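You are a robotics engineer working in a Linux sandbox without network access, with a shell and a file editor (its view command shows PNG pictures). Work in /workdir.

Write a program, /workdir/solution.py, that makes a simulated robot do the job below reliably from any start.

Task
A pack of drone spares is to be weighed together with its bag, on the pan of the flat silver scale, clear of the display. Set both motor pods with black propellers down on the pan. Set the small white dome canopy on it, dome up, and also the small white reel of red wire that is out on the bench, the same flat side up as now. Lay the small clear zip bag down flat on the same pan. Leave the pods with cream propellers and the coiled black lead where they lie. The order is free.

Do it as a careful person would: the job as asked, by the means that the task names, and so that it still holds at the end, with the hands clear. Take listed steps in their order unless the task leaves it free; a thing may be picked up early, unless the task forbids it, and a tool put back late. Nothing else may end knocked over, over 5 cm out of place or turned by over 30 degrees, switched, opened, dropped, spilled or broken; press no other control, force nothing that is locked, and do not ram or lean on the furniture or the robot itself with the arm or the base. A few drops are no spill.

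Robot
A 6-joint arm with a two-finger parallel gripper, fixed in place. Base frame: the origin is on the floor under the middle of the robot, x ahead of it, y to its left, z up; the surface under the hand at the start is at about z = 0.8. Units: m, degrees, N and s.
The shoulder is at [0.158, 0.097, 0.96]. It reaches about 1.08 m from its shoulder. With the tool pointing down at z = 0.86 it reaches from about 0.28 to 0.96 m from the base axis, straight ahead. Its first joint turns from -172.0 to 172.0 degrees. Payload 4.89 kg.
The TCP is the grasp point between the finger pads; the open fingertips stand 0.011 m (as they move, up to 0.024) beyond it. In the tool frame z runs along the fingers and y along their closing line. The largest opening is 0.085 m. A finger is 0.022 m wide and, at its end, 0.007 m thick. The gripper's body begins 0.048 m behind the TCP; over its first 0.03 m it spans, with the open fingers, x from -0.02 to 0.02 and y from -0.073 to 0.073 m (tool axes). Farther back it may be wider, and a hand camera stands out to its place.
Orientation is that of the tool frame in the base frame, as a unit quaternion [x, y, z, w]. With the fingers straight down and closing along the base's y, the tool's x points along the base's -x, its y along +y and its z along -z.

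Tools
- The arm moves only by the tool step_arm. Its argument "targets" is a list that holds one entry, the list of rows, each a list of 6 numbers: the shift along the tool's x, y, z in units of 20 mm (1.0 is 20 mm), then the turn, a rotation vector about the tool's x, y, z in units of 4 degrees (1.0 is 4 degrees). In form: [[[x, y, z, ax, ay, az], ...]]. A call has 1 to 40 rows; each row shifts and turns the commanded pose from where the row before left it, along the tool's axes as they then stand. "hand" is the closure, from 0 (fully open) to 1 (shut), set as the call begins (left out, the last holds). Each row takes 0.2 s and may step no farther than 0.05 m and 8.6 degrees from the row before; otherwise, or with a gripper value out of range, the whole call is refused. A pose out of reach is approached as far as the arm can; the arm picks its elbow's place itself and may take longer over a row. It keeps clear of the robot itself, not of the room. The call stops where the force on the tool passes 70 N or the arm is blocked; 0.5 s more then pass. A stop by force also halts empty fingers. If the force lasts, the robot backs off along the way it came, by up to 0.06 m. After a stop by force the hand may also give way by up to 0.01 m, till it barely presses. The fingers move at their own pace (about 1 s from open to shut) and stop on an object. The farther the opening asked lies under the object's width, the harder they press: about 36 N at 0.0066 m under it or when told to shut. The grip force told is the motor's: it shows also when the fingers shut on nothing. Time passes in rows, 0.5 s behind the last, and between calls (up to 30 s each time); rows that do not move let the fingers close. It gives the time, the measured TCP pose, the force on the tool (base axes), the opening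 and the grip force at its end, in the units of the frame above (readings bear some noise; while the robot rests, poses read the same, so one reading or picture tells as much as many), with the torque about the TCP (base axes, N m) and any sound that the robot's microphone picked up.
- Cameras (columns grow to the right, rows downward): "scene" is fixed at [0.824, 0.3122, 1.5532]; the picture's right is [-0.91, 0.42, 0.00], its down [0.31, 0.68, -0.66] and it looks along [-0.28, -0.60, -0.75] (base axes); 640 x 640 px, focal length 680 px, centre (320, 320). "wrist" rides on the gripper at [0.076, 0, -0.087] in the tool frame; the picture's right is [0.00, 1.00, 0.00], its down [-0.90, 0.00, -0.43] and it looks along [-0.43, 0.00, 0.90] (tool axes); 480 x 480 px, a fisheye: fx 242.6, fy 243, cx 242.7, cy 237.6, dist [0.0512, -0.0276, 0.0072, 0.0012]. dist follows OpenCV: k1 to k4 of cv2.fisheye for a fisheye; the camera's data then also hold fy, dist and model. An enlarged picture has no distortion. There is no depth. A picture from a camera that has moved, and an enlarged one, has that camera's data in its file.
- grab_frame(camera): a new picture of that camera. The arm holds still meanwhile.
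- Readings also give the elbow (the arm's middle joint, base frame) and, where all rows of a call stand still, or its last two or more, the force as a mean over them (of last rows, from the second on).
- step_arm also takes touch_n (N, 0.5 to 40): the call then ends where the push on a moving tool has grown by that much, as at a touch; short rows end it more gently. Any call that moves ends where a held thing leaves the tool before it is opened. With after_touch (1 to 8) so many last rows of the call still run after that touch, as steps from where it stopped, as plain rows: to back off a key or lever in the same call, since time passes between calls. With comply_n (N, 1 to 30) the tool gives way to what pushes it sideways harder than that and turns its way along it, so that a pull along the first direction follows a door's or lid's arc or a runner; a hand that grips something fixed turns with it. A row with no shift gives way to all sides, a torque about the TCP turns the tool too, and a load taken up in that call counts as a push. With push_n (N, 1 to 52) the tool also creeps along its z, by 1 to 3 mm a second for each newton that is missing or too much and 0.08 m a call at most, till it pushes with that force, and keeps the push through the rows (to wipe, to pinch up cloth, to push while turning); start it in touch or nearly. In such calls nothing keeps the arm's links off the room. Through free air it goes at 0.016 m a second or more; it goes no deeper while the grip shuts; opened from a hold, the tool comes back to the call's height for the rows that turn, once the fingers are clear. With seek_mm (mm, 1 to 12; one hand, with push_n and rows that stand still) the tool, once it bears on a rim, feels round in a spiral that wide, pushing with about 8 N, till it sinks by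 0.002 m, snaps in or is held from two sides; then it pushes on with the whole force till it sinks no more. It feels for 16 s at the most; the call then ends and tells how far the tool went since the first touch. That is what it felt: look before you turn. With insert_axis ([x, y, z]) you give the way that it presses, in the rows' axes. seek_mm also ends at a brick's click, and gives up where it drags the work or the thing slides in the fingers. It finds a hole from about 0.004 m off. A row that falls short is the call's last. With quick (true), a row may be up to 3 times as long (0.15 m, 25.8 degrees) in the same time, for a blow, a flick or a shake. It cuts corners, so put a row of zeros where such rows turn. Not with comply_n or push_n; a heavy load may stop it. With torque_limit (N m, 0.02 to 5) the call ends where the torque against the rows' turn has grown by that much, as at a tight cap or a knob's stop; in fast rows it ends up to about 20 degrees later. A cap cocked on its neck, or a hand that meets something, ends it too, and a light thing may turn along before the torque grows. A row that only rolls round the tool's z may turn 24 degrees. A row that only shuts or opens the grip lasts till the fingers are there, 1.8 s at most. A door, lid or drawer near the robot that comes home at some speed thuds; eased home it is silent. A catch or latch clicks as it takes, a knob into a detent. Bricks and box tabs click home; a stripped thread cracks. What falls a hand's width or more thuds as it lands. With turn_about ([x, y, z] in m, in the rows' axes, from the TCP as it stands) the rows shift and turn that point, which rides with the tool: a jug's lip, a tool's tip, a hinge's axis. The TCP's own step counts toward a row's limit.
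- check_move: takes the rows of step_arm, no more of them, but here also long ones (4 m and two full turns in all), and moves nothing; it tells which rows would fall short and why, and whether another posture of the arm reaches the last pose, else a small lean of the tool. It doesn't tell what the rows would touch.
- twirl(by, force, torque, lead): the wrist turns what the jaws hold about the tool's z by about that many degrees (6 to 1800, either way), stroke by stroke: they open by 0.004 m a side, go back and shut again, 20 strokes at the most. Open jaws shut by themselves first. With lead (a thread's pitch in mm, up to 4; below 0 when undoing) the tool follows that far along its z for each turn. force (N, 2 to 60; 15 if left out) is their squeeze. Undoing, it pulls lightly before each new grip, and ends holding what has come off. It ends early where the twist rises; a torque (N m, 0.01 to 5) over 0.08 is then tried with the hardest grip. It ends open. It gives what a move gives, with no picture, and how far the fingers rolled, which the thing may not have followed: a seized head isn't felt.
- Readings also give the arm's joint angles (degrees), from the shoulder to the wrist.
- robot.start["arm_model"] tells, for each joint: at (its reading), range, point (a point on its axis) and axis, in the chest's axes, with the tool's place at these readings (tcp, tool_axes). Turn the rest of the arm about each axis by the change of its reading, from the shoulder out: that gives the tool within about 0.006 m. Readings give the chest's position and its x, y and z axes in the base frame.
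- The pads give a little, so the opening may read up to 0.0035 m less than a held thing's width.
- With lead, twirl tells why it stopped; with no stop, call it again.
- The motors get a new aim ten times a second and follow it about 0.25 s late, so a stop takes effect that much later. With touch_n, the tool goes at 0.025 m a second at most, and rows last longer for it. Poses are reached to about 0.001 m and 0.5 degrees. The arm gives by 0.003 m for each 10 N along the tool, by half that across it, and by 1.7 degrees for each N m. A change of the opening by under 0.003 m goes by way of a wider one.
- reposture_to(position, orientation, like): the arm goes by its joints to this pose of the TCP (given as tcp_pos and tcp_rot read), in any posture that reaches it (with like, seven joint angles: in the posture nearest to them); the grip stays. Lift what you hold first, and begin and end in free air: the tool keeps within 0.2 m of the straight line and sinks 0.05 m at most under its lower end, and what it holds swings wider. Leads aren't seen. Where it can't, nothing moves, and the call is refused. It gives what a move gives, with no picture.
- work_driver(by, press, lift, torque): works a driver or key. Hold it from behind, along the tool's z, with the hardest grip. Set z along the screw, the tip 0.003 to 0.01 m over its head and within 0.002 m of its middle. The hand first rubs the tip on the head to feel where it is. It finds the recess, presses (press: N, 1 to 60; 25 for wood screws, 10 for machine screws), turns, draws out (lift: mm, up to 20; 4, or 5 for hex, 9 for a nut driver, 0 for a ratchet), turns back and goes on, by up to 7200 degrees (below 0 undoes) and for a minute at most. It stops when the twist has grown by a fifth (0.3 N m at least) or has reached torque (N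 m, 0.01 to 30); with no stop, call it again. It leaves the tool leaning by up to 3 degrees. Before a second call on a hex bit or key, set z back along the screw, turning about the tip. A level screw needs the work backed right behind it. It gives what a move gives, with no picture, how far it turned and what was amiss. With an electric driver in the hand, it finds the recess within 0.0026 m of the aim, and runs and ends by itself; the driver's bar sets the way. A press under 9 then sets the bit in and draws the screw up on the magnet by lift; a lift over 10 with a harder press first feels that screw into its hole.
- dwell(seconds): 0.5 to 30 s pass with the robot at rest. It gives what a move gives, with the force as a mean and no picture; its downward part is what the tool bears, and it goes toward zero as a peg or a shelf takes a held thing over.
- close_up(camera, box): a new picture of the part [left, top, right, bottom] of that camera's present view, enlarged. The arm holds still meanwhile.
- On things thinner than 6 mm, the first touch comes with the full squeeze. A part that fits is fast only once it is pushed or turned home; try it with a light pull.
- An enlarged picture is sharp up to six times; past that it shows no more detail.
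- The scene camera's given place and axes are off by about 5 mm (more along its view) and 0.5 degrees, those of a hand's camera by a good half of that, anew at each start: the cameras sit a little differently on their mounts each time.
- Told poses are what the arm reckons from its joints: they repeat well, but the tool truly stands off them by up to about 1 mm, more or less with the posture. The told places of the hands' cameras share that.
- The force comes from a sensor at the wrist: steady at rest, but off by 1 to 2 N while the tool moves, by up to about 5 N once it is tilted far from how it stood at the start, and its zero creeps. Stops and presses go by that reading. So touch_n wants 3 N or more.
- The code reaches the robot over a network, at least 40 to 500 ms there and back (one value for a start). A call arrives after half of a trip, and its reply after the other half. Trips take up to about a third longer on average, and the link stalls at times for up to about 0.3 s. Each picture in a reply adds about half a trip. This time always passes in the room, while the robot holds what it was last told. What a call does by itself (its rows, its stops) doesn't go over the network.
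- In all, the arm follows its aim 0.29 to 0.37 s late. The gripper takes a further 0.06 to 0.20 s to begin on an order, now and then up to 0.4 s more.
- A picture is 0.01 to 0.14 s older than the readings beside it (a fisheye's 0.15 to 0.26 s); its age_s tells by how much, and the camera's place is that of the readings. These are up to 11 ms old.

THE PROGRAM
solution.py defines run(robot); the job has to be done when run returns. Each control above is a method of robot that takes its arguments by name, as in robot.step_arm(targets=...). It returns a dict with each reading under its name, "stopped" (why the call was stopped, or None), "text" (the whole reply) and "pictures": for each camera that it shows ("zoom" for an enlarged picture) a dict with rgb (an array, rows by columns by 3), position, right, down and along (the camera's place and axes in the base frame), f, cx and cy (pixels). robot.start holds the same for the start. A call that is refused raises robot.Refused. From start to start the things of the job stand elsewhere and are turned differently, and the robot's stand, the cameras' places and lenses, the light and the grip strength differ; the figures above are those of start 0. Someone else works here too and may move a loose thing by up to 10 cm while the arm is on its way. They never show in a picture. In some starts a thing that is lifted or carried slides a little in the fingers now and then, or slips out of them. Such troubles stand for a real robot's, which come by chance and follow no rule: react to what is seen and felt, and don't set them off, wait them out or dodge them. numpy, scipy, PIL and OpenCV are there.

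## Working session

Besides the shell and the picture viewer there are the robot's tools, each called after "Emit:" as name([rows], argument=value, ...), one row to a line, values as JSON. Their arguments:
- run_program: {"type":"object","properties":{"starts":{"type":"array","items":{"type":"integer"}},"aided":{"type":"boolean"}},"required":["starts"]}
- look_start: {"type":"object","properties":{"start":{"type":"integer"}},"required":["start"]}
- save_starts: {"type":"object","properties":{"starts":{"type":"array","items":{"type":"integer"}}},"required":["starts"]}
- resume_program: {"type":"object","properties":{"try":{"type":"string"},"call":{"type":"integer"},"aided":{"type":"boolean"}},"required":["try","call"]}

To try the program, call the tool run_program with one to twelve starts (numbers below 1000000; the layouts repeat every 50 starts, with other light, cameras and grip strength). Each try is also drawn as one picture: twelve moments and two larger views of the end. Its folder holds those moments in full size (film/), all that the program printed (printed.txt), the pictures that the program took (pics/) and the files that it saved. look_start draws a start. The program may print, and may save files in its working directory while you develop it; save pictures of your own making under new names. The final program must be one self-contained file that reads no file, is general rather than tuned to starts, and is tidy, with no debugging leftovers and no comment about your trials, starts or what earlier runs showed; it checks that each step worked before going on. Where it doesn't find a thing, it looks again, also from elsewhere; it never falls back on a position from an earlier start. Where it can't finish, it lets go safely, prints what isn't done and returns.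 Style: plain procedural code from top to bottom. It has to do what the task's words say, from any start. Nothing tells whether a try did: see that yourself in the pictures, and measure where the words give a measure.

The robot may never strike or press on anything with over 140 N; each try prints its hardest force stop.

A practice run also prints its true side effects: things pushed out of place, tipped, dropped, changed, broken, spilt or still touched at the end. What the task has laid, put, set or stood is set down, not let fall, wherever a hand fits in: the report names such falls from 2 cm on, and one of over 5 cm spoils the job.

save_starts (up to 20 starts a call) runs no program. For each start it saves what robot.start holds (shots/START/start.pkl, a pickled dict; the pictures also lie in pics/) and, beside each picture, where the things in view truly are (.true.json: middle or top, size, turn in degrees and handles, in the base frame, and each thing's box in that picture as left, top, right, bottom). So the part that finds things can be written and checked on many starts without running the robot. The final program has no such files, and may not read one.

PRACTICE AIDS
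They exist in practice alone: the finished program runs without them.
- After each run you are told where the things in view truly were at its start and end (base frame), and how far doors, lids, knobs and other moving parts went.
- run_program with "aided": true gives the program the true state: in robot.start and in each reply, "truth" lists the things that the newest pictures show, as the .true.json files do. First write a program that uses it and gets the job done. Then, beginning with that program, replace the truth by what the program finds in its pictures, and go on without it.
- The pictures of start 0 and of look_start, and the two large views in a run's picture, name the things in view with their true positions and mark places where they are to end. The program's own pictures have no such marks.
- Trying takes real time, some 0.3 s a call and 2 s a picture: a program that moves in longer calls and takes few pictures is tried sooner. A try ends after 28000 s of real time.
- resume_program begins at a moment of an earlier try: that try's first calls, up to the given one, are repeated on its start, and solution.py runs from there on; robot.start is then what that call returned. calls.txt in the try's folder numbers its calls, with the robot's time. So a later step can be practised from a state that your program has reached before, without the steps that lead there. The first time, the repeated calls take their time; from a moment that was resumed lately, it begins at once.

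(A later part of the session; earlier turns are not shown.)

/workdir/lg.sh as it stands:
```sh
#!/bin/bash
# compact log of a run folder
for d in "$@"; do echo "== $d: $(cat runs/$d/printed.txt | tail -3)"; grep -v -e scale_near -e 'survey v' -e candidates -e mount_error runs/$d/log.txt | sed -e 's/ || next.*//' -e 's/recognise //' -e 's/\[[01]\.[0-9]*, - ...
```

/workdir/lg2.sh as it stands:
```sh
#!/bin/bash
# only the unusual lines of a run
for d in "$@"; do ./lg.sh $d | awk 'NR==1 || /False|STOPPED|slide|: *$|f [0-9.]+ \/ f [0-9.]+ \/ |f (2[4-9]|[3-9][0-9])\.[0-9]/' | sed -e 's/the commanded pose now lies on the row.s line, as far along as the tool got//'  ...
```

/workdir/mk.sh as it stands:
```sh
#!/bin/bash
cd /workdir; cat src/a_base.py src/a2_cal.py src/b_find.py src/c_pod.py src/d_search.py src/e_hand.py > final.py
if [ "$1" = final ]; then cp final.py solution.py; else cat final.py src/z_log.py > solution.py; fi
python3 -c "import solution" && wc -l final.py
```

Emit:
run_program(starts=[104,105,106,113,124,130], aided=true)

```text
start 104: the program ran to its end; ended at 471 s after 235 calls; force stops 0; side effects: none; picture: runs/027_start104/film.png
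truly, at the start (base frame, m): black anticlockwise motor pod middle [0.942, -0.076, 0.818], turned 178.0 degrees; bench scale pan top [0.678, -0.25, 0.818], turned -90.0 degrees; black anticlockwise motor pod middle [0.889, -0.034, 0.821], turned 87.0 degrees; drone canopy middle [1.02, -0.04, 0.809], turned 95.0 degrees; wire reel middle [0.681, -0.388, 0.811], turned -163.0 degrees; zip bag middle [0.666, -0.067, 0.804], its own corners [[0.622, -0.033, 0.805], [0.616, -0.091, 0.806], [0.71, -0.1, 0.804], [0.715, -0.042, 0.805]], 100% lying open; arm card middle [0.797, 0.034, 0.804], turned 177.0 degrees; micro plug middle [0.778, -0.094, 0.802], turned -93.0 degrees; charging lead middle [0.807, -0.08, 0.801]; USB plug middle [0.818, -0.076, 0.803], turned -124.0 degrees; guide cover middle [0.86, 0.04, 0.803], turned to -0.0 degrees (shut 0.0, open 178.0); build guide middle [0.86, 0.04, 0.802], turned -86.0 degrees; bench scale middle [0.66, -0.25, 0.809], turned -90.0 degrees
truly, at the end (base frame, m): black anticlockwise motor pod middle [0.722, -0.298, 0.836], turned -87.0 degrees; bench scale pan top [0.678, -0.25, 0.818], turned -90.0 degrees; black anticlockwise motor pod middle [0.725, -0.223, 0.839], turned 51.0 degrees; drone canopy middle [0.695, -0.25, 0.827], turned 96.0 degrees; wire reel middle [0.634, -0.302, 0.829], turned -144.0 degrees; zip bag middle [0.644, -0.228, 0.826], its own corners [[0.619, -0.278, 0.83], [0.666, -0.267, 0.835], [0.675, -0.184, 0.819], [0.616, -0.183, 0.822]], 91% lying open; arm card middle [0.797, 0.034, 0.804], turned 178.0 degrees; micro plug middle [0.778, -0.094, 0.802], turned -93.0 degrees; charging lead middle [0.807, -0.08, 0.801]; USB plug middle [0.818, -0.076, 0.803], turned -124.0 degrees; guide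 cover middle [0.86, 0.04, 0.803], turned to -0.0 degrees (shut 0.0, open 178.0); build guide middle [0.86, 0.04, 0.802], turned -86.0 degrees; propeller middle [0.741, -0.21, 0.823], turned to -0.3 degrees (shut 0.0, open 360.0); bench scale middle [0.66, -0.25, 0.809], turned -90.0 degrees
truly, parts that move: guide cover turns from 0 (shut) to 178 (open) degrees: -0 at the start, -0 to -0 on the way, -0 at the end; bench scale tare button slides from 0 (shut) to 2 (open) mm: -0 at the start, -0 to -0 on the way, -0 at the end; propeller turns from 0 (shut) to 360 (open) degrees: 0 at the start, 0 to 0 on the way, 0 at the end; propeller turns from 0 (shut) to 360 (open) degrees: 1.3 at the start, 1.3 to 1.3 on the way, 1.3 at the end; throttle dial turns from 0 (shut) to 120 (open) degrees: 0 at the start, 0 to 0 on the way, 0 at the end; charger mode slider slides from 0 (shut) to 32 (open) mm: 0 at the start, 0 to 0 on the way, 0 at the end; charger start key slides from 0 (shut) to 2 (open) mm: -0 at the start, -0 to -0 on the way, -0 at the end; thrust stand switch turns from 0 (shut) to 24 (open) degrees: 0 at the start, 0 to 0 on the way, 0 at the end
All five things are on the pan.

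start 105: the program ran to its end; ended at 483 s after 272 calls; force stops 0; side effects: none; picture: runs/027_start105/film.png
truly, at the start (base frame, m): black anticlockwise motor pod middle [0.892, -0.076, 0.818], turned 178.0 degrees; bench scale pan top [0.628, -0.25, 0.818], turned -90.0 degrees; black anticlockwise motor pod middle [0.839, -0.034, 0.821], turned 87.0 degrees; drone canopy middle [0.868, -0.139, 0.809], turned -90.0 degrees; wire reel middle [0.505, -0.507, 0.811], turned 0.0 degrees; zip bag middle [0.617, -0.066, 0.804], its own corners [[0.572, -0.033, 0.805], [0.566, -0.091, 0.806], [0.66, -0.1, 0.804], [0.665, -0.042, 0.805]], 100% lying open; bench scale tare button middle [0.524, -0.305, 0.819], slid to -0.0 (shut 0.0, open 0.002); bench scale middle [0.61, -0.25, 0.809], turned -90.0 degrees; arm card middle [0.782, -0.224, 0.801], turned -88.0 degrees; micro plug middle [0.728, -0.094, 0.802], turned -93.0 degrees; charging lead middle [0.757, -0.08, 0.801]; throttle dial middle [0.85, -0.42, 0.852], turned to 0.0 degrees (shut 0.0, open 120.0); USB plug middle [0.768, -0.076, 0.803], turned -124.0 degrees
truly, at the end (base frame, m): black anticlockwise motor pod middle [0.671, -0.297, 0.836], turned -86.0 degrees; bench scale pan top [0.628, -0.25, 0.818], turned -90.0 degrees; black anticlockwise motor pod middle [0.675, -0.221, 0.839], turned 51.0 degrees; drone canopy middle [0.646, -0.251, 0.827], turned -20.0 degrees; wire reel middle [0.584, -0.3, 0.829], turned -19.0 degrees; zip bag middle [0.584, -0.226, 0.824], its own corners [[0.56, -0.276, 0.827], [0.613, -0.267, 0.828], [0.611, -0.179, 0.82], [0.553, -0.182, 0.823]], 97% lying open; bench scale tare button middle [0.524, -0.305, 0.819], slid to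 -0.0 (shut 0.0, open 0.002); bench scale middle [0.61, -0.25, 0.809], turned -90.0 degrees; propeller middle [0.688, -0.288, 0.823], turned to 0.0 degrees (shut 0.0, open 360.0); propeller middle [0.691, -0.209, 0.823], turned to -0.1 degrees (shut 0.0, open 360.0); arm card middle [0.782, -0.224, 0.801], turned -88.0 degrees; micro plug middle [0.728, -0.094, 0.802], turned -93.0 degrees; charging lead middle [0.757, -0.08, 0.801]; throttle dial middle [0.85, -0.42, 0.852], turned to 0.0 degrees (shut 0.0, open 120.0); USB plug middle [0.768, -0.076, 0.803], turned -124.0 degrees
truly, parts that move: bench scale tare button slides from 0 (shut) to 2 (open) mm: -0 at the start, -0 to -0 on the way, -0 at the end; throttle dial turns from 0 (shut) to 120 (open) degrees: 0 at the start, 0 to 0 on the way, 0 at the end; guide cover turns from 0 (shut) to 178 (open) degrees: -0 at the start, -0 to -0 on the way, -0 at the end; propeller turns from 0 (shut) to 360 (open) degrees: 0 at the start, 0 to 0 on the way, 0 at the end; propeller turns from 0 (shut) to 360 (open) degrees: 0 at the start, 0 to 0 on the way, 0 at the end; propeller turns from 0 (shut) to 360 (open) degrees: 1.3 at the start, 1.3 to 1.3 on the way, 1.3 at the end; thrust stand switch turns from 0 (shut) to 24 (open) degrees: 0 at the start, 0 to 0 on the way, 0 at the end; charger mode slider slides from 0 (shut) to 32 (open) mm: 0 at the start, 0 to 0 on the way, 0 at the end
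All five things are on the pan.

start 106: the program ran to its end; ended at 572 s after 287 calls; force stops 0; side effects: none; picture: runs/027_start106/film.png
truly, at the start (base frame, m): black anticlockwise motor pod middle [0.942, -0.026, 0.818], turned 178.0 degrees; bench scale pan top [0.678, -0.2, 0.818], turned -90.0 degrees; black anticlockwise motor pod middle [0.889, 0.016, 0.821], turned 87.0 degrees; drone canopy middle [0.918, -0.089, 0.809], turned -90.0 degrees; wire reel middle [0.604, -0.381, 0.811], turned -24.0 degrees; zip bag middle [0.667, -0.017, 0.804], its own corners [[0.622, 0.017, 0.805], [0.616, -0.041, 0.806], [0.71, -0.05, 0.804], [0.715, 0.008, 0.805]], 100% lying open; bench scale tare button middle [0.574, -0.255, 0.819], slid to -0.0 (shut 0.0, open 0.002); bench scale middle [0.66, -0.2, 0.809], turned -90.0 degrees; micro plug middle [0.778, -0.044, 0.802], turned -93.0 degrees; arm card middle [0.832, -0.175, 0.801], turned -88.0 degrees
truly, at the end (base frame, m): black anticlockwise motor pod middle [0.721, -0.244, 0.836], turned -86.0 degrees; bench scale pan top [0.678, -0.2, 0.818], turned -90.0 degrees; black anticlockwise motor pod middle [0.723, -0.172, 0.839], turned 52.0 degrees; drone canopy middle [0.694, -0.2, 0.827], turned -74.0 degrees; wire reel middle [0.63, -0.251, 0.829], turned -4.0 degrees; zip bag middle [0.639, -0.176, 0.823], its own corners [[0.608, -0.222, 0.827], [0.66, -0.218, 0.838], [0.672, -0.132, 0.82], [0.613, -0.128, 0.821]], 97% lying open; bench scale tare button middle [0.574, -0.255, 0.819], slid to -0.0 (shut 0.0, open 0.002); bench scale middle [0.66, -0.2, 0.809], turned -90.0 degrees; propeller middle [0.738, -0.235, 0.823], turned to -0.2 degrees (shut 0.0, open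 360.0); propeller middle [0.739, -0.16, 0.823], turned to -0.4 degrees (shut 0.0, open 360.0); micro plug middle [0.778, -0.044, 0.802], turned -93.0 degrees; arm card middle [0.832, -0.175, 0.801], turned -88.0 degrees
truly, parts that move: bench scale tare button slides from 0 (shut) to 2 (open) mm: -0 at the start, -0 to -0 on the way, -0 at the end; propeller turns from 0 (shut) to 360 (open) degrees: 0 at the start, 0 to 0 on the way, 0 at the end; guide cover turns from 0 (shut) to 178 (open) degrees: -0 at the start, -0 to -0 on the way, -0 at the end; propeller turns from 0 (shut) to 360 (open) degrees: 1.3 at the start, 1.3 to 1.3 on the way, 1.3 at the end; charger mode slider slides from 0 (shut) to 32 (open) mm: 0 at the start, 0 to 0 on the way, 0 at the end; throttle dial turns from 0 (shut) to 120 (open) degrees: 0 at the start, 0 to 0 on the way, 0 at the end; charger start key slides from 0 (shut) to 2 (open) mm: -0 at the start, -0 to -0 on the way, -0 at the end; propeller turns from 0 (shut) to 360 (open) degrees: 0 at the start, -0.2 to 0 on the way, -0.2 at the end
All five things are on the pan.

start 113: the program ran to its end; ended at 472 s after 247 calls; force stops 0; side effects: none; picture: runs/027_start113/film.png
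truly, at the start (base frame, m): black anticlockwise motor pod middle [0.892, -0.076, 0.818], turned 178.0 degrees; bench scale pan top [0.628, -0.25, 0.818], turned -90.0 degrees; black anticlockwise motor pod middle [0.839, -0.034, 0.821], turned 87.0 degrees; drone canopy middle [0.965, -0.107, 0.809], turned -94.0 degrees; wire reel middle [0.582, -0.546, 0.811], turned -152.0 degrees; zip bag middle [0.617, -0.066, 0.804], its own corners [[0.572, -0.033, 0.805], [0.566, -0.091, 0.806], [0.66, -0.1, 0.804], [0.665, -0.042, 0.805]], 100% lying open; bench scale tare button middle [0.524, -0.305, 0.819], slid to -0.0 (shut 0.0, open 0.002); bench scale middle [0.61, -0.25, 0.809], turned -90.0 degrees
truly, at the end (base frame, m): black anticlockwise motor pod middle [0.67, -0.291, 0.836], turned -86.0 degrees; bench scale pan top [0.628, -0.25, 0.818], turned -90.0 degrees; black anticlockwise motor pod middle [0.672, -0.223, 0.839], turned 52.0 degrees; drone canopy middle [0.643, -0.247, 0.827], turned -94.0 degrees; wire reel middle [0.58, -0.3, 0.829], turned -132.0 degrees; zip bag middle [0.589, -0.225, 0.823], its own corners [[0.559, -0.272, 0.827], [0.613, -0.268, 0.836], [0.62, -0.181, 0.82], [0.562, -0.178, 0.821]], 98% lying open; bench scale tare button middle [0.524, -0.305, 0.819], slid to -0.0 (shut 0.0, open 0.002); bench scale middle [0.61, -0.25, 0.809], turned -90.0 degrees
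truly, parts that move: bench scale tare button slides from 0 (shut) to 2 (open) mm: -0 at the start, -0 to -0 on the way, -0 at the end; guide cover turns from 0 (shut) to 178 (open) degrees: -0 at the start, -0 to -0 on the way, -0 at the end; propeller turns from 0 (shut) to 360 (open) degrees: 0 at the start, -0.4 to 0 on the way, 0 at the end; propeller turns from 0 (shut) to 360 (open) degrees: 0 at the start, 0 to 0 on the way, 0 at the end; propeller turns from 0 (shut) to 360 (open) degrees: 1.3 at the start, 1.3 to 1.3 on the way, 1.3 at the end; propeller turns from 0 (shut) to 360 (open) degrees: 0 at the start, 0 to 0 on the way, 0 at the end; throttle dial turns from 0 (shut) to 120 (open) degrees: 0 at the start, 0 to 0 on the way, 0 at the end; charger mode slider slides from 0 (shut) to 32 (open) mm: 0 at the start, 0 to 0 on the way, 0 at the end
All five things are on the pan.

start 124: the program ran to its end; ended at 477 s after 232 calls; force stops 0; side effects: none; picture: runs/027_start124/film.png
truly, at the start (base frame, m): black anticlockwise motor pod middle [0.842, -0.076, 0.818], turned 178.0 degrees; bench scale pan top [0.578, -0.25, 0.818], turned -90.0 degrees; black anticlockwise motor pod middle [0.789, -0.034, 0.821], turned 87.0 degrees; drone canopy middle [0.818, -0.139, 0.809], turned -90.0 degrees; wire reel middle [0.472, -0.627, 0.811], turned -52.0 degrees; zip bag middle [0.567, -0.066, 0.804], its own corners [[0.522, -0.033, 0.805], [0.516, -0.091, 0.806], [0.61, -0.1, 0.804], [0.615, -0.042, 0.805]], 100% lying open; bench scale tare button middle [0.474, -0.305, 0.819], slid to -0.0 (shut 0.0, open 0.002); bench scale middle [0.56, -0.25, 0.809], turned -90.0 degrees
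truly, at the end (base frame, m): black anticlockwise motor pod middle [0.624, -0.294, 0.836], turned -86.0 degrees; bench scale pan top [0.578, -0.25, 0.818], turned -90.0 degrees; black anticlockwise motor pod middle [0.622, -0.221, 0.839], turned 51.0 degrees; drone canopy middle [0.596, -0.249, 0.827], turned -34.0 degrees; wire reel middle [0.532, -0.3, 0.829], turned -71.0 degrees; zip bag middle [0.54, -0.223, 0.825], its own corners [[0.511, -0.271, 0.829], [0.562, -0.264, 0.836], [0.571, -0.179, 0.819], [0.513, -0.176, 0.822]], 94% lying open; bench scale tare button middle [0.474, -0.305, 0.819], slid to -0.0 (shut 0.0, open 0.002); bench scale middle [0.56, -0.25, 0.809], turned -90.0 degrees
truly, parts that move: bench scale tare button slides from 0 (shut) to 2 (open) mm: -0 at the start, -0 to -0 on the way, -0 at the end; guide cover turns from 0 (shut) to 178 (open) degrees: -0 at the start, -0 to -0 on the way, -0 at the end; propeller turns from 0 (shut) to 360 (open) degrees: 0 at the start, 0 to 0 on the way, 0 at the end; propeller turns from 0 (shut) to 360 (open) degrees: 1.3 at the start, 1.3 to 1.3 on the way, 1.3 at the end; propeller turns from 0 (shut) to 360 (open) degrees: 0 at the start, 0 to 0 on the way, 0 at the end; propeller turns from 0 (shut) to 360 (open) degrees: 0 at the start, 0 to 0 on the way, 0 at the end; throttle dial turns from 0 (shut) to 120 (open) degrees: 0 at the start, 0 to 0 on the way, 0 at the end; charger mode slider slides from 0 (shut) to 32 (open) mm: 0 at the start, 0 to 0 on the way, 0 at the end
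All five things are on the pan.

start 130: the program ran to its end; ended at 389 s after 226 calls; force stops 0; side effects: none; picture: runs/027_start130/film.png
truly, at the start (base frame, m): black anticlockwise motor pod middle [0.942, -0.126, 0.818], turned 178.0 degrees; bench scale pan top [0.678, -0.3, 0.818], turned -90.0 degrees; black anticlockwise motor pod middle [0.889, -0.084, 0.821], turned 87.0 degrees; drone canopy middle [0.744, -0.158, 0.809], turned -161.0 degrees; wire reel middle [0.646, -0.633, 0.811], turned 11.0 degrees; zip bag middle [0.667, -0.116, 0.804], its own corners [[0.622, -0.083, 0.805], [0.616, -0.141, 0.806], [0.71, -0.15, 0.804], [0.715, -0.092, 0.805]], 100% lying open; arm card middle [0.797, -0.016, 0.804], turned 177.0 degrees; charging lead middle [0.807, -0.13, 0.801]; USB plug middle [0.818, -0.126, 0.803], turned -124.0 degrees; guide cover middle [0.86, -0.009, 0.803], turned to -0.0 degrees (shut 0.0, open 178.0); build guide middle [0.86, -0.009, 0.802], turned -86.0 degrees; bench scale middle [0.66, -0.3, 0.809], turned -90.0 degrees; arm card middle [0.891, -0.019, 0.806], turned 180.0 degrees; white clockwise motor pod middle [0.878, -0.148, 0.816], turned -63.0 degrees; arm card middle [0.897, -0.008, 0.804], turned -180.0 degrees; propeller middle [0.886, -0.127, 0.821], turned to 0.0 degrees (shut 0.0, open 360.0)
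truly, at the end (base frame, m): black anticlockwise motor pod middle [0.728, -0.344, 0.836], turned -85.0 degrees; bench scale pan top [0.678, -0.3, 0.818], turned -90.0 degrees; black anticlockwise motor pod middle [0.726, -0.27, 0.839], turned 51.0 degrees; drone canopy middle [0.694, -0.3, 0.827], turned -156.0 degrees; wire reel middle [0.632, -0.355, 0.829], turned -9.0 degrees; zip bag middle [0.638, -0.274, 0.824], its own corners [[0.614, -0.325, 0.826], [0.669, -0.316, 0.829], [0.664, -0.226, 0.82], [0.606, -0.231, 0.825]], 98% lying open; arm card middle [0.797, -0.016, 0.804], turned 178.0 degrees; micro plug middle [0.778, -0.144, 0.802], turned -93.0 degrees; charging lead middle [0.807, -0.13, 0.801]; USB plug middle [0.818, -0.126, 0.803], turned -124.0 degrees; propeller middle [0.742, -0.257, 0.823], turned to -0.7 degrees (shut 0.0, open 360.0); guide cover middle [0.86, -0.009, 0.803], turned to -0.0 degrees (shut 0.0, open 178.0); build guide middle [0.86, -0.009, 0.802], turned -86.0 degrees; bench scale middle [0.66, -0.3, 0.809], turned -90.0 degrees; arm card middle [0.891, -0.018, 0.806], turned 180.0 degrees; white clockwise motor pod middle [0.878, -0.148, 0.816], turned -63.0 degrees
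truly, parts that move: guide cover turns from 0 (shut) to 178 (open) degrees: -0 at the start, -0 to -0 on the way, -0 at the end; propeller turns from 0 (shut) to 360 (open) degrees: 0 at the start, -0.7 to 1.3 on the way, -0.7 at the end; propeller turns from 0 (shut) to 360 (open) degrees: 0 at the start, 0 to 0 on the way, 0 at the end; propeller turns from 0 (shut) to 360 (open) degrees: 1.3 at the start, 1.3 to 1.3 on the way, 1.3 at the end; throttle dial turns from 0 (shut) to 120 (open) degrees: 0 at the start, 0 to 0 on the way, 0 at the end; charger mode slider slides from 0 (shut) to 32 (open) mm: 0 at the start, 0 to 0 on the way, 0 at the end; thrust stand switch turns from 0 (shut) to 24 (open) degrees: 0 at the start, 0 to 0 on the way, 0 at the end; charger start key slides from 0 (shut) to 2 (open) mm: -0 at the start, -0 to -0 on the way, -0 at the end
All five things are on the pan.
```

```bash
cd /workdir; ./lg2.sh $(ls runs | tail -6)
```

```text
== 027_start104: All five things are on the pan.
[ 62.6] v02 zip bag: fit 0.69 like 0.98 pan [-13, 184] yaw -5.4 /  yaw -50 lean 0 turn 95 / f 9.1 / f 8.8 / pinch gap 0.0017 grip 21 / f 20.5 / carry gap 0.0017 grip 21 / transfer zip bag [0.644, -0.228, 0.826] (0.91, 0.838)
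== 027_start105: All five things are on the pan.
[139.8] /  yaw 80 lean 0 turn 10 / f 4.2 / close_on False gap 0.0356 grip 1 / transfer wire reel [0.514, -0.581, 0.811] 0
[171.7] v06 wire reel: 
== 027_start106: All five things are on the pan.
[108.0] v03 zip bag: fit 0.57 like 0.86 pan [-46, 23] yaw -83.4 / f 5.4 / slide_bag done / transfer zip bag [0.639, -0.175, 0.823] (0.97, 0.838)
[263.7] /  yaw -70 lean 0 turn 70 / f 4.8 / close_on False gap 0.0368 grip 0 / transfer drone can [0.994, -0.083, 0.809] 0
[298.0] v10 canopy: 
== 027_start113: All five things are on the pan.
[106.4] v03 zip bag: fit 0.55 like 0.96 pan [-44, 27] yaw -84.0 / f 4.7 / slide_bag done / transfer zip bag [0.589, -0.225, 0.823] (0.98, 0.836)
== 027_start124: All five things are on the pan.
[156.8] /  yaw -70 lean 0 turn -20 / f 3.2 / close_on gap 0.0436 grip 43 / f 24.9 / carry gap 0.0436 grip 43 / transfer wire reel [0.532, -0.3, 0.829] 0
== 027_start130: All five things are on the pan.
[134.0] /  yaw -70 lean 0 turn -20 / f 3.2 / close_on gap 0.0429 grip 17 / f 25.0 / carry gap 0.0432 grip 17 / transfer wire reel [0.632, -0.355, 0.829] 0
[314.7] v12 black pod: fit 0.80 like 0.93 pan [205, 226] hd 19 up [0.76, -0.65, -0.05] /  yaw -71 lean 3 turn -19 / nf 0.7 / close_on gap 0.0032 grip 18 / f 24.1 / carry gap 0.0032 grip 17 / transfer black ant [0.728, -0.344, 0.836] 95 ; black ant [0.726, -0.27, 0.839] 95
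```

```bash
cd /workdir; ./mk.sh final; cmp final.py solution.py && echo same; grep -nE 'open\(|truth|pickle|log\.txt|import |print\(|sleep|dwell' solution.py; grep -niE 'trial|practice|debug|earlier run|start [0-9]' solution.py; awk 'length>120' solution.py | wc -l; sed -n '/^def bag_way/,/^def pod_way/p;/^def still_there/,/^def close_on/p;/^def transfer/,$p' solution.py; ls runs | tail -3
```

```text
1090 final.py
same
5:from itertools import combinations, product
7:import cv2
8:import numpy as np
9:from scipy.ndimage import label, map_coordinates, maximum_filter
10:from scipy.optimize import least_squares, minimize
11:from scipy.spatial.transform import Rotation
1067:        print("The wrist camera could not be measured against the bench.")
1071:            print("The scale was not found.")
1082:        print("The robot refused a call:", refusal)
1088:        print("Not done, not seen in place on the pan:", ", ".join(undone))
1090:        print("All five things are on the pan.")
0
def bag_way(bag, grip, slot):
    """Places and turns that swing the bag round by its lifted corner and draw it out flat on the pan."""
    goal, turn = pan_point(slot), grip["turn"]
    trail = spin(turn) @ at(bag["place"] - grip["tip"], 0.0)
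    run_in = unit(trail) * np.clip((grip["tip"] + trail - goal) @ unit(trail) - 0.02, 0.05, 0.11)
    swing = zip(np.linspace(at(bag["place"], PAN + 0.04), goal + run_in + 0.04 * UP, 7), np.linspace(0.0, turn, 7))
    return [*swing, (goal + 0.02 * unit(trail) + 0.025 * UP, turn), (goal + 0.008 * UP, turn)]


def pod_way(pod, grip, slot):
def still_there(thing, grip, slack):
    """A last look from right over the grip, since things may be moved meanwhile."""
    frame = grip["frame"]
    if not hover(at(grip["tip"], thing["ground"]) - LOOK_HEIGHT * frame[:, 2], yaw_of(frame)):
        return False
    middle = at(thing["place"], thing["ground"] + 0.008)
    views = [photograph(middle, 0.08)]
    if thing["kind"] == "black pod":
        return pod_fit(views, thing["turn"][None], thing["place"][None], 0.0015 * slack)[0] > 0.75 * thing["fit"]
    found = match_outline(views, SHAPES[thing["kind"]], thing["place"], 0.07, 0.001, 3)
    return any(apart(other["place"], thing["place"]) < 0.004 * slack
               and other["fit"] > 0.5 * thing["fit"] for other in found)


def close_on(grip):
def transfer(thing, slot, attempt):
    """One go at bringing a thing to its slot. Returns the spot where it should be looked for next."""
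    if thing["kind"] == "zip bag":
        if over_pan(thing["place"]):
            return slide_bag(thing, slot)
        plan_grip, plan_way, take = bag_grip, bag_way, pinch
    elif thing["kind"] == "black pod":
        plan_grip, plan_way, take = pod_grip, pod_way, close_on
    else:
        plan_grip, plan_way, take = round_grip, low_way, close_on
    grip = plan_grip(thing)
    way = plan_way(thing, grip, slot)
    if not still_there(thing, grip, 1.0 + 0.5 * attempt):
        return thing["place"]
    if not take(grip):
        state["misses"] += 1
        set_hand(grip["opening"])
        back_off(0.06)
        return thing["place"]
    state["cleared"].append(thing["place"])
    offset = at(thing["place"] - tool_pose()[0], 0.0) @ tool_pose()[1]
    if carry(thing, grip, way):
        release(thing, grip)
        return pan_point(slot)
    here, frame = tool_pose()
    if holding(grip):
        let_go()
    else:
        set_hand(grip["opening"])
    return here + frame @ offset


# ---------------------------------------------------------------- the job

def in_place(thing, slot, attempt):
    """Whether a thing lies at its slot. The bag is lined up more closely while it has the pan to itself."""
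    off = apart(thing["place"], pan_point(slot))
    if thing["kind"] != "zip bag":
        return off < (0.018 if thing["kind"] == "black pod" else 0.01)
    askew = abs(wrap(thing["yaw"] - state["scale"]["yaw"] - 90.0, 180.0))
    return max(off / 0.007, askew / 9.0) < (2.0 if state["placed"] or attempt > 5 else 1.0)


def bring(number):
    """See to it that one slot holds its thing, and note its place once that is seen."""
    kind, slot = SLOTS[number]
    hint = state["placed"].pop(number, None)
    taken = [place for other, place in state["placed"].items() if SLOTS[other][0] == kind]
    state["misses"] = 0
    for attempt in range(12):
        thing = locate(kind, hint, taken)
        if thing is None:
            return
        if in_place(thing, slot, attempt):
            state["placed"][number] = thing["place"]
            return
        hint = transfer(thing, slot, attempt)


def do_job():
    """Bring each thing to the pan, then look them all over and mend what has shifted."""
    survey()
    if not calibrate():
        print("The wrist camera could not be measured against the bench.")
        return
    for count, number in enumerate(2 * list(range(len(SLOTS)))):
        if count <= len(SLOTS) and not find_scale():
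            print("The scale was not found.")
            return
        bring(number)


def run(robot):
    begin(robot)
    home = tool_pose()[0]
    try:
        do_job()
    except robot.Refused as refusal:
        print("The robot refused a call:", refusal)
        if finger_gap() < OPEN - 0.01:
            let_go()
    hover(home, 0.0)
    undone = [kind for number, (kind, _) in enumerate(SLOTS) if number not in state["placed"]]
    if undone:
        print("Not done, not seen in place on the pan:", ", ".join(undone))
    else:
        print("All five things are on the pan.")
027_start113
027_start124
027_start130
```

Emit:
run_program(starts=[40,41,42,43,44])

```text
start 40: the program ran to its end; ended at 594 s after 280 calls; force stops 0; side effects: none; picture: runs/028_start40/film.png
truly, at the start (base frame, m): black anticlockwise motor pod middle [0.842, -0.126, 0.818], turned 178.0 degrees; bench scale pan top [0.578, -0.3, 0.818], turned -90.0 degrees; black anticlockwise motor pod middle [0.789, -0.084, 0.821], turned 87.0 degrees; drone canopy middle [0.818, -0.189, 0.809], turned -90.0 degrees; wire reel middle [0.622, -0.477, 0.811], turned 104.0 degrees; zip bag middle [0.567, -0.116, 0.804], its own corners [[0.522, -0.083, 0.805], [0.516, -0.141, 0.806], [0.61, -0.15, 0.804], [0.615, -0.092, 0.805]], 100% lying open; micro plug middle [0.678, -0.144, 0.802], turned -93.0 degrees; charging lead middle [0.707, -0.13, 0.801]; USB plug middle [0.718, -0.126, 0.803], turned -124.0 degrees; arm card middle [0.697, -0.016, 0.804], turned 177.0 degrees; bench scale middle [0.56, -0.3, 0.809], turned -90.0 degrees; white clockwise motor pod middle [0.778, -0.148, 0.816], turned -63.0 degrees; propeller middle [0.786, -0.127, 0.821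], turned to 0.0 degrees (shut 0.0, open 360.0); guide cover middle [0.76, -0.009, 0.803], turned to -0.0 degrees (shut 0.0, open 178.0); build guide middle [0.76, -0.009, 0.802], turned -86.0 degrees; parts list middle [0.765, -0.011, 0.8], its own corners [[0.687, 0.038, 0.8], [0.694, -0.07, 0.8], [0.844, -0.059, 0.8], [0.836, 0.048, 0.8]], 100% lying open
truly, at the end (base frame, m): black anticlockwise motor pod middle [0.623, -0.348, 0.836], turned -86.0 degrees; bench scale pan top [0.578, -0.3, 0.818], turned -90.0 degrees; black anticlockwise motor pod middle [0.624, -0.271, 0.839], turned 51.0 degrees; drone canopy middle [0.596, -0.302, 0.827], turned -21.0 degrees; wire reel middle [0.532, -0.352, 0.829], turned 114.0 degrees; zip bag middle [0.54, -0.275, 0.824], its own corners [[0.519, -0.327, 0.825], [0.566, -0.309, 0.83], [0.564, -0.228, 0.82], [0.507, -0.233, 0.831]], 92% lying open; micro plug middle [0.678, -0.144, 0.802], turned -93.0 degrees; propeller middle [0.641, -0.259, 0.823], turned to -0.5 degrees (shut 0.0, open 360.0); charging lead middle [0.707, -0.13, 0.801]; USB plug middle [0.718, -0.126, 0.803], turned -124.0 degrees; arm card middle [0.697, -0.016, 0.804], turned 178.0 degrees; bench scale middle [0.56, -0.3, 0.809], turned -90.0 degrees; white clockwise motor pod middle [0.778, -0.148, 0.816], turned -63.0 degrees; propeller middle [0.786, -0.127, 0.821], turned to 0.0 degrees (shut 0.0, open 360.0); propeller middle [0.64, -0.339, 0.823], turned to -0.0 degrees (shut 0.0, open 360.0); guide cover middle [0.76, -0.009, 0.803], turned to -0.0 degrees (shut 0.0, open 178.0)
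truly, parts that move: propeller turns from 0 (shut) to 360 (open) degrees: 0 at the start, 0 to 0 on the way, -0 at the end; guide cover turns from 0 (shut) to 178 (open) degrees: -0 at the start, -0 to -0 on the way, -0 at the end; hub power key slides from 0 (shut) to 2 (open) mm: -0 at the start, -0 to -0 on the way, -0 at the end; propeller turns from 0 (shut) to 360 (open) degrees: 1.3 at the start, 1.3 to 1.3 on the way, 1.3 at the end; propeller turns from 0 (shut) to 360 (open) degrees: 0 at the start, 0 to 0 on the way, 0 at the end; propeller turns from 0 (shut) to 360 (open) degrees: 0 at the start, 0 to 0 on the way, 0 at the end; throttle dial turns from 0 (shut) to 120 (open) degrees: 0 at the start, 0 to 0 on the way, 0 at the end; thrust stand switch turns from 0 (shut) to 24 (open) degrees: 0 at the start, 0 to 0 on the way, 0 at the end
All five things are on the pan.

start 41: the program ran to its end; ended at 393 s after 236 calls; force stops 0; side effects: none; picture: runs/028_start41/film.png
truly, at the start (base frame, m): black anticlockwise motor pod middle [0.842, -0.026, 0.818], turned 178.0 degrees; bench scale pan top [0.578, -0.2, 0.818], turned -90.0 degrees; black anticlockwise motor pod middle [0.789, 0.016, 0.821], turned 87.0 degrees; drone canopy middle [0.818, -0.089, 0.809], turned -90.0 degrees; wire reel middle [0.44, -0.354, 0.811], turned -58.0 degrees; zip bag middle [0.567, -0.016, 0.804], its own corners [[0.522, 0.017, 0.805], [0.516, -0.041, 0.806], [0.61, -0.05, 0.804], [0.615, 0.008, 0.805]], 100% lying open; flight hub middle [0.75, 0.3, 0.809], turned -90.0 degrees; arm card middle [0.697, 0.084, 0.804], turned 177.0 degrees; guide cover middle [0.76, 0.09, 0.803], turned to -0.0 degrees (shut 0.0, open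 178.0); build guide middle [0.76, 0.09, 0.802], turned -86.0 degrees; arm card middle [0.791, 0.081, 0.806], turned 180.0 degrees; arm card middle [0.797, 0.091, 0.804], turned -180.0 degrees; pair key middle [0.843, 0.418, 0.831], slid to -0.0 (shut 0.0, open 0.002); remote power key middle [0.843, 0.448, 0.831], slid to -0.0 (shut 0.0, open 0.002); propeller middle [0.801, 0.034, 0.806], turned to 1.3 degrees (shut 0.0, open 360.0); USB plug middle [0.718, -0.026, 0.803], turned -124.0 degrees
truly, at the end (base frame, m): black anticlockwise motor pod middle [0.621, -0.244, 0.836], turned -86.0 degrees; bench scale pan top [0.578, -0.2, 0.818], turned -90.0 degrees; black anticlockwise motor pod middle [0.623, -0.172, 0.839], turned 51.0 degrees; drone canopy middle [0.597, -0.198, 0.827], turned -20.0 degrees; wire reel middle [0.532, -0.25, 0.829], turned -8.0 degrees; zip bag middle [0.539, -0.175, 0.825], its own corners [[0.511, -0.223, 0.829], [0.564, -0.215, 0.834], [0.569, -0.131, 0.82], [0.512, -0.129, 0.828]], 95% lying open; flight hub middle [0.75, 0.3, 0.809], turned -90.0 degrees; arm card middle [0.697, 0.084, 0.804], turned 178.0 degrees; guide cover middle [0.76, 0.091, 0.803], turned to -0.0 degrees (shut 0.0, open 178.0); build guide middle [0.76, 0.091, 0.802], turned -86.0 degrees; arm card middle [0.791, 0.081, 0.806], turned 180.0 degrees; arm card middle [0.797, 0.092, 0.804], turned -180.0 degrees; pair key middle [0.843, 0.418, 0.831], slid to -0.0 (shut 0.0, open 0.002); remote power key middle [0.843, 0.448, 0.831], slid to -0.0 (shut 0.0, open 0.002); USB plug middle [0.718, -0.026, 0.803], turned -124.0 degrees; charging lead middle [0.707, -0.03, 0.801]
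truly, parts that move: guide cover turns from 0 (shut) to 178 (open) degrees: -0 at the start, -0 to -0 on the way, -0 at the end; pair key slides from 0 (shut) to 2 (open) mm: -0 at the start, -0 to -0 on the way, -0 at the end; remote power key slides from 0 (shut) to 2 (open) mm: -0 at the start, -0 to -0 on the way, -0 at the end; propeller turns from 0 (shut) to 360 (open) degrees: 1.3 at the start, 0 to 1.3 on the way, 0 at the end; bench scale tare button slides from 0 (shut) to 2 (open) mm: -0 at the start, -0 to -0 on the way, -0 at the end; propeller turns from 0 (shut) to 360 (open) degrees: 0 at the start, 0 to 0 on the way, 0 at the end; propeller turns from 0 (shut) to 360 (open) degrees: 1.3 at the start, 1.3 to 1.3 on the way, 1.3 at the end; propeller turns from 0 (shut) to 360 (open) degrees: 0 at the start, 0 to 0 on the way, 0 at the end
All five things are on the pan.

start 42: the program ran to its end; ended at 395 s after 227 calls; force stops 0; side effects: none; picture: runs/028_start42/film.png
truly, at the start (base frame, m): black anticlockwise motor pod middle [0.892, -0.126, 0.818], turned 178.0 degrees; bench scale pan top [0.628, -0.3, 0.818], turned -90.0 degrees; black anticlockwise motor pod middle [0.839, -0.084, 0.821], turned 87.0 degrees; drone canopy middle [0.868, -0.189, 0.809], turned -90.0 degrees; wire reel middle [0.473, -0.609, 0.811], turned 171.0 degrees; zip bag middle [0.617, -0.116, 0.804], its own corners [[0.572, -0.083, 0.805], [0.566, -0.141, 0.806], [0.66, -0.15, 0.804], [0.665, -0.092, 0.805]], 100% lying open; arm card middle [0.747, -0.016, 0.804], turned 177.0 degrees; micro plug middle [0.728, -0.144, 0.802], turned -93.0 degrees; charging lead middle [0.757, -0.13, 0.801]; USB plug middle [0.768,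 -0.126, 0.803], turned -124.0 degrees; guide cover middle [0.81, -0.009, 0.803], turned to -0.0 degrees (shut 0.0, open 178.0); build guide middle [0.81, -0.009, 0.802], turned -86.0 degrees; parts list middle [0.815, -0.011, 0.8], its own corners [[0.737, 0.038, 0.8], [0.744, -0.07, 0.8], [0.894, -0.059, 0.8], [0.886, 0.048, 0.8]], 100% lying open; hub power key middle [0.773, 0.173, 0.806], slid to -0.0 (shut 0.0, open 0.002); arm card middle [0.841, -0.019, 0.806], turned 180.0 degrees; arm card middle [0.847, -0.008, 0.804], turned -180.0 degrees
truly, at the end (base frame, m): black anticlockwise motor pod middle [0.669, -0.345, 0.836], turned -86.0 degrees; bench scale pan top [0.628, -0.3, 0.818], turned -90.0 degrees; black anticlockwise motor pod middle [0.672, -0.272, 0.839], turned 51.0 degrees; drone canopy middle [0.644, -0.299, 0.827], turned -20.0 degrees; wire reel middle [0.579, -0.35, 0.829], turned -99.0 degrees; zip bag middle [0.584, -0.275, 0.825], its own corners [[0.559, -0.325, 0.827], [0.612, -0.317, 0.832], [0.611, -0.228, 0.819], [0.552, -0.231, 0.824]], 96% lying open; arm card middle [0.747, -0.016, 0.804], turned 178.0 degrees; micro plug middle [0.728, -0.144, 0.802], turned -93.0 degrees; charging lead middle [0.757, -0.13, 0.801]; USB plug middle [0.768, -0.126, 0.803], turned -124.0 degrees; guide cover middle [0.81, -0.009, 0.803], turned to -0.0 degrees (shut 0.0, open 178.0); build guide middle [0.81, -0.009, 0.802], turned -86.0 degrees; parts list middle [0.815, -0.011, 0.8], its own corners [[0.737, 0.038, 0.8], [0.744, -0.07, 0.8], [0.894, -0.059, 0.8], [0.886, 0.048, 0.8]], 100% lying open; hub power key middle [0.773, 0.173, 0.806], slid to -0.0 (shut 0.0, open 0.002); arm card middle [0.841, -0.018, 0.806], turned 180.0 degrees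; propeller middle [0.688, -0.26, 0.823], turned to -0.4 degrees (shut 0.0, open 360.0)
truly, parts that move: guide cover turns from 0 (shut) to 178 (open) degrees: -0 at the start, -0 to -0 on the way, -0 at the end; hub power key slides from 0 (shut) to 2 (open) mm: -0 at the start, -0 to -0 on the way, -0 at the end; propeller turns from 0 (shut) to 360 (open) degrees: 0 at the start, 0 to 0 on the way, 0 at the end; propeller turns from 0 (shut) to 360 (open) degrees: 1.3 at the start, 1.3 to 1.3 on the way, 1.3 at the end; propeller turns from 0 (shut) to 360 (open) degrees: 0 at the start, 0 to 0 on the way, 0 at the end; throttle dial turns from 0 (shut) to 120 (open) degrees: 0 at the start, 0 to 0 on the way, 0 at the end; thrust stand switch turns from 0 (shut) to 24 (open) degrees: 0 at the start, 0 to 0 on the way, 0 at the end; charger mode slider slides from 0 (shut) to 32 (open) mm: 0 at the start, 0 to 0 on the way, 0 at the end
All five things are on the pan.

start 43: the program ran to its end; ended at 469 s after 242 calls; force stops 0; side effects: none; picture: runs/028_start43/film.png
truly, at the start (base frame, m): black anticlockwise motor pod middle [0.942, -0.076, 0.818], turned 178.0 degrees; bench scale pan top [0.678, -0.25, 0.818], turned -90.0 degrees; black anticlockwise motor pod middle [0.889, -0.034, 0.821], turned 87.0 degrees; drone canopy middle [0.918, -0.139, 0.809], turned -90.0 degrees; wire reel middle [0.73, -0.437, 0.811], turned -58.0 degrees; zip bag middle [0.666, -0.067, 0.804], its own corners [[0.622, -0.033, 0.805], [0.616, -0.091, 0.806], [0.71, -0.1, 0.804], [0.715, -0.042, 0.805]], 100% lying open; arm card middle [0.797, 0.034, 0.804], turned 177.0 degrees; micro plug middle [0.778, -0.094, 0.802], turned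 -93.0 degrees; charging lead middle [0.807, -0.08, 0.801]; USB plug middle [0.818, -0.076, 0.803], turned -124.0 degrees; hub power key middle [0.823, 0.223, 0.806], slid to -0.0 (shut 0.0, open 0.002); guide cover middle [0.86, 0.04, 0.803], turned to -0.0 degrees (shut 0.0, open 178.0); build guide middle [0.86, 0.04, 0.802], turned -86.0 degrees; parts list middle [0.865, 0.039, 0.8], its own corners [[0.787, 0.087, 0.8], [0.794, -0.02, 0.8], [0.944, -0.01, 0.8], [0.936, 0.098, 0.8]], 100% lying open; bench scale middle [0.66, -0.25, 0.809], turned -90.0 degrees
truly, at the end (base frame, m): black anticlockwise motor pod middle [0.718, -0.295, 0.836], turned -86.0 degrees; bench scale pan top [0.678, -0.25, 0.818], turned -90.0 degrees; black anticlockwise motor pod middle [0.723, -0.222, 0.839], turned 51.0 degrees; drone canopy middle [0.694, -0.251, 0.827], turned -33.0 degrees; wire reel middle [0.63, -0.3, 0.829], turned -38.0 degrees; zip bag middle [0.639, -0.226, 0.823], its own corners [[0.61, -0.274, 0.827], [0.663, -0.268, 0.836], [0.669, -0.18, 0.821], [0.61, -0.18, 0.821]], 96% lying open; arm card middle [0.797, 0.034, 0.804], turned 177.0 degrees; micro plug middle [0.778, -0.094, 0.802], turned -93.0 degrees; charging lead middle [0.807, -0.08, 0.801]; USB plug middle [0.818, -0.076, 0.803], turned -124.0 degrees; hub power key middle [0.823, 0.223, 0.806], slid to -0.0 (shut 0.0, open 0.002); guide cover middle [0.86, 0.04, 0.803], turned to -0.0 degrees (shut 0.0, open 178.0); build guide middle [0.86, 0.04, 0.802], turned -86.0 degrees; parts list middle [0.865, 0.039, 0.8], its own corners [[0.787, 0.087, 0.8], [0.794, -0.02, 0.8], [0.944, -0.01, 0.8], [0.936, 0.098, 0.8]], 100% lying open; propeller middle [0.74, -0.209, 0.823], turned to -0.8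 degrees (shut 0.0, open 360.0); bench scale middle [0.66, -0.25, 0.809], turned -90.0 degrees
truly, parts that move: hub power key slides from 0 (shut) to 2 (open) mm: -0 at the start, -0 to -0 on the way, -0 at the end; guide cover turns from 0 (shut) to 178 (open) degrees: -0 at the start, -0 to -0 on the way, -0 at the end; bench scale tare button slides from 0 (shut) to 2 (open) mm: -0 at the start, -0 to -0 on the way, -0 at the end; propeller turns from 0 (shut) to 360 (open) degrees: 0 at the start, -0.8 to 1.5 on the way, -0.8 at the end; propeller turns from 0 (shut) to 360 (open) degrees: 0 at the start, 0 to 0 on the way, 0 at the end; propeller turns from 0 (shut) to 360 (open) degrees: 1.3 at the start, 1.3 to 1.3 on the way, 1.3 at the end; throttle dial turns from 0 (shut) to 120 (open) degrees: 0 at the start, 0 to 0 on the way, 0 at the end; charger mode slider slides from 0 (shut) to 32 (open) mm: 0 at the start, 0 to 0 on the way, 0 at the end
All five things are on the pan.

start 44: the program ran to its end; ended at 526 s after 305 calls; force stops 0; side effects: none; picture: runs/028_start44/film.png
truly, at the start (base frame, m): black anticlockwise motor pod middle [0.842, -0.076, 0.818], turned 178.0 degrees; bench scale pan top [0.578, -0.25, 0.818], turned -90.0 degrees; black anticlockwise motor pod middle [0.789, -0.034, 0.821], turned 87.0 degrees; drone canopy middle [0.818, -0.139, 0.809], turned -90.0 degrees; wire reel middle [0.607, -0.565, 0.811], turned 33.0 degrees; zip bag middle [0.566, -0.066, 0.804], its own corners [[0.522, -0.033, 0.805], [0.516, -0.091, 0.806], [0.61, -0.1, 0.804], [0.615, -0.042, 0.805]], 100% lying open; flight hub middle [0.75, 0.25, 0.809], turned -90.0 degrees; arm card middle [0.697, 0.034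, 0.804], turned 177.0 degrees; guide cover middle [0.76, 0.04, 0.803], turned to -0.0 degrees (shut 0.0, open 178.0); build guide middle [0.76, 0.04, 0.802], turned -86.0 degrees; parts list middle [0.765, 0.039, 0.8], its own corners [[0.687, 0.087, 0.8], [0.694, -0.02, 0.8], [0.844, -0.01, 0.8], [0.836, 0.098, 0.8]], 100% lying open; arm card middle [0.791, 0.031, 0.806], turned 180.0 degrees; arm card middle [0.797, 0.041, 0.804], turned -180.0 degrees; pair key middle [0.843, 0.368, 0.831], slid to -0.0 (shut 0.0, open 0.002); propeller middle [0.801, -0.016, 0.806], turned to 1.3 degrees (shut 0.0, open 360.0); USB plug middle [0.718, -0.076, 0.803], turned -124.0 degrees
truly, at the end (base frame, m): black anticlockwise motor pod middle [0.623, -0.295, 0.836], turned -86.0 degrees; bench scale pan top [0.578, -0.25, 0.818], turned -90.0 degrees; black anticlockwise motor pod middle [0.623, -0.221, 0.839], turned 50.0 degrees; drone canopy middle [0.595, -0.247, 0.827], turned -36.0 degrees; wire reel middle [0.532, -0.301, 0.829], turned 43.0 degrees; zip bag middle [0.537, -0.224, 0.824], its own corners [[0.512, -0.274, 0.827], [0.565, -0.266, 0.833], [0.564, -0.177, 0.82], [0.506, -0.18, 0.824]], 97% lying open; flight hub middle [0.75, 0.25, 0.809], turned -90.0 degrees; arm card middle [0.697, 0.034, 0.804], turned 178.0 degrees; guide cover middle [0.76, 0.04, 0.803], turned to -0.0 degrees (shut 0.0, open 178.0); build guide middle [0.76, 0.04, 0.802], turned -86.0 degrees; parts list middle [0.765, 0.039, 0.8], its own corners [[0.687, 0.087, 0.8], [0.694, -0.02, 0.8], [0.844, -0.01, 0.8], [0.836, 0.098, 0.8]], 100% lying open; arm card middle [0.791, 0.031, 0.806], turned 180.0 degrees; arm card middle [0.797, 0.042, 0.804], turned -180.0 degrees; pair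 key middle [0.843, 0.368, 0.831], slid to -0.0 (shut 0.0, open 0.002); USB plug middle [0.718, -0.076, 0.803], turned -124.0 degrees; charging lead middle [0.707, -0.08, 0.801]
truly, parts that move: guide cover turns from 0 (shut) to 178 (open) degrees: -0 at the start, -0 to -0 on the way, -0 at the end; pair key slides from 0 (shut) to 2 (open) mm: -0 at the start, -0 to -0 on the way, -0 at the end; propeller turns from 0 (shut) to 360 (open) degrees: 1.3 at the start, 0 to 1.3 on the way, 0 at the end; bench scale tare button slides from 0 (shut) to 2 (open) mm: -0 at the start, -0 to -0 on the way, -0 at the end; propeller turns from 0 (shut) to 360 (open) degrees: 0 at the start, 0 to 0 on the way, 0 at the end; propeller turns from 0 (shut) to 360 (open) degrees: 1.3 at the start, 1.3 to 1.3 on the way, 1.3 at the end; propeller turns from 0 (shut) to 360 (open) degrees: 0 at the start, 0 to 0 on the way, 0 at the end; throttle dial turns from 0 (shut) to 120 (open) degrees: 0 at the start, 0 to 0 on the way, 0 at the end
All five things are on the pan.
```

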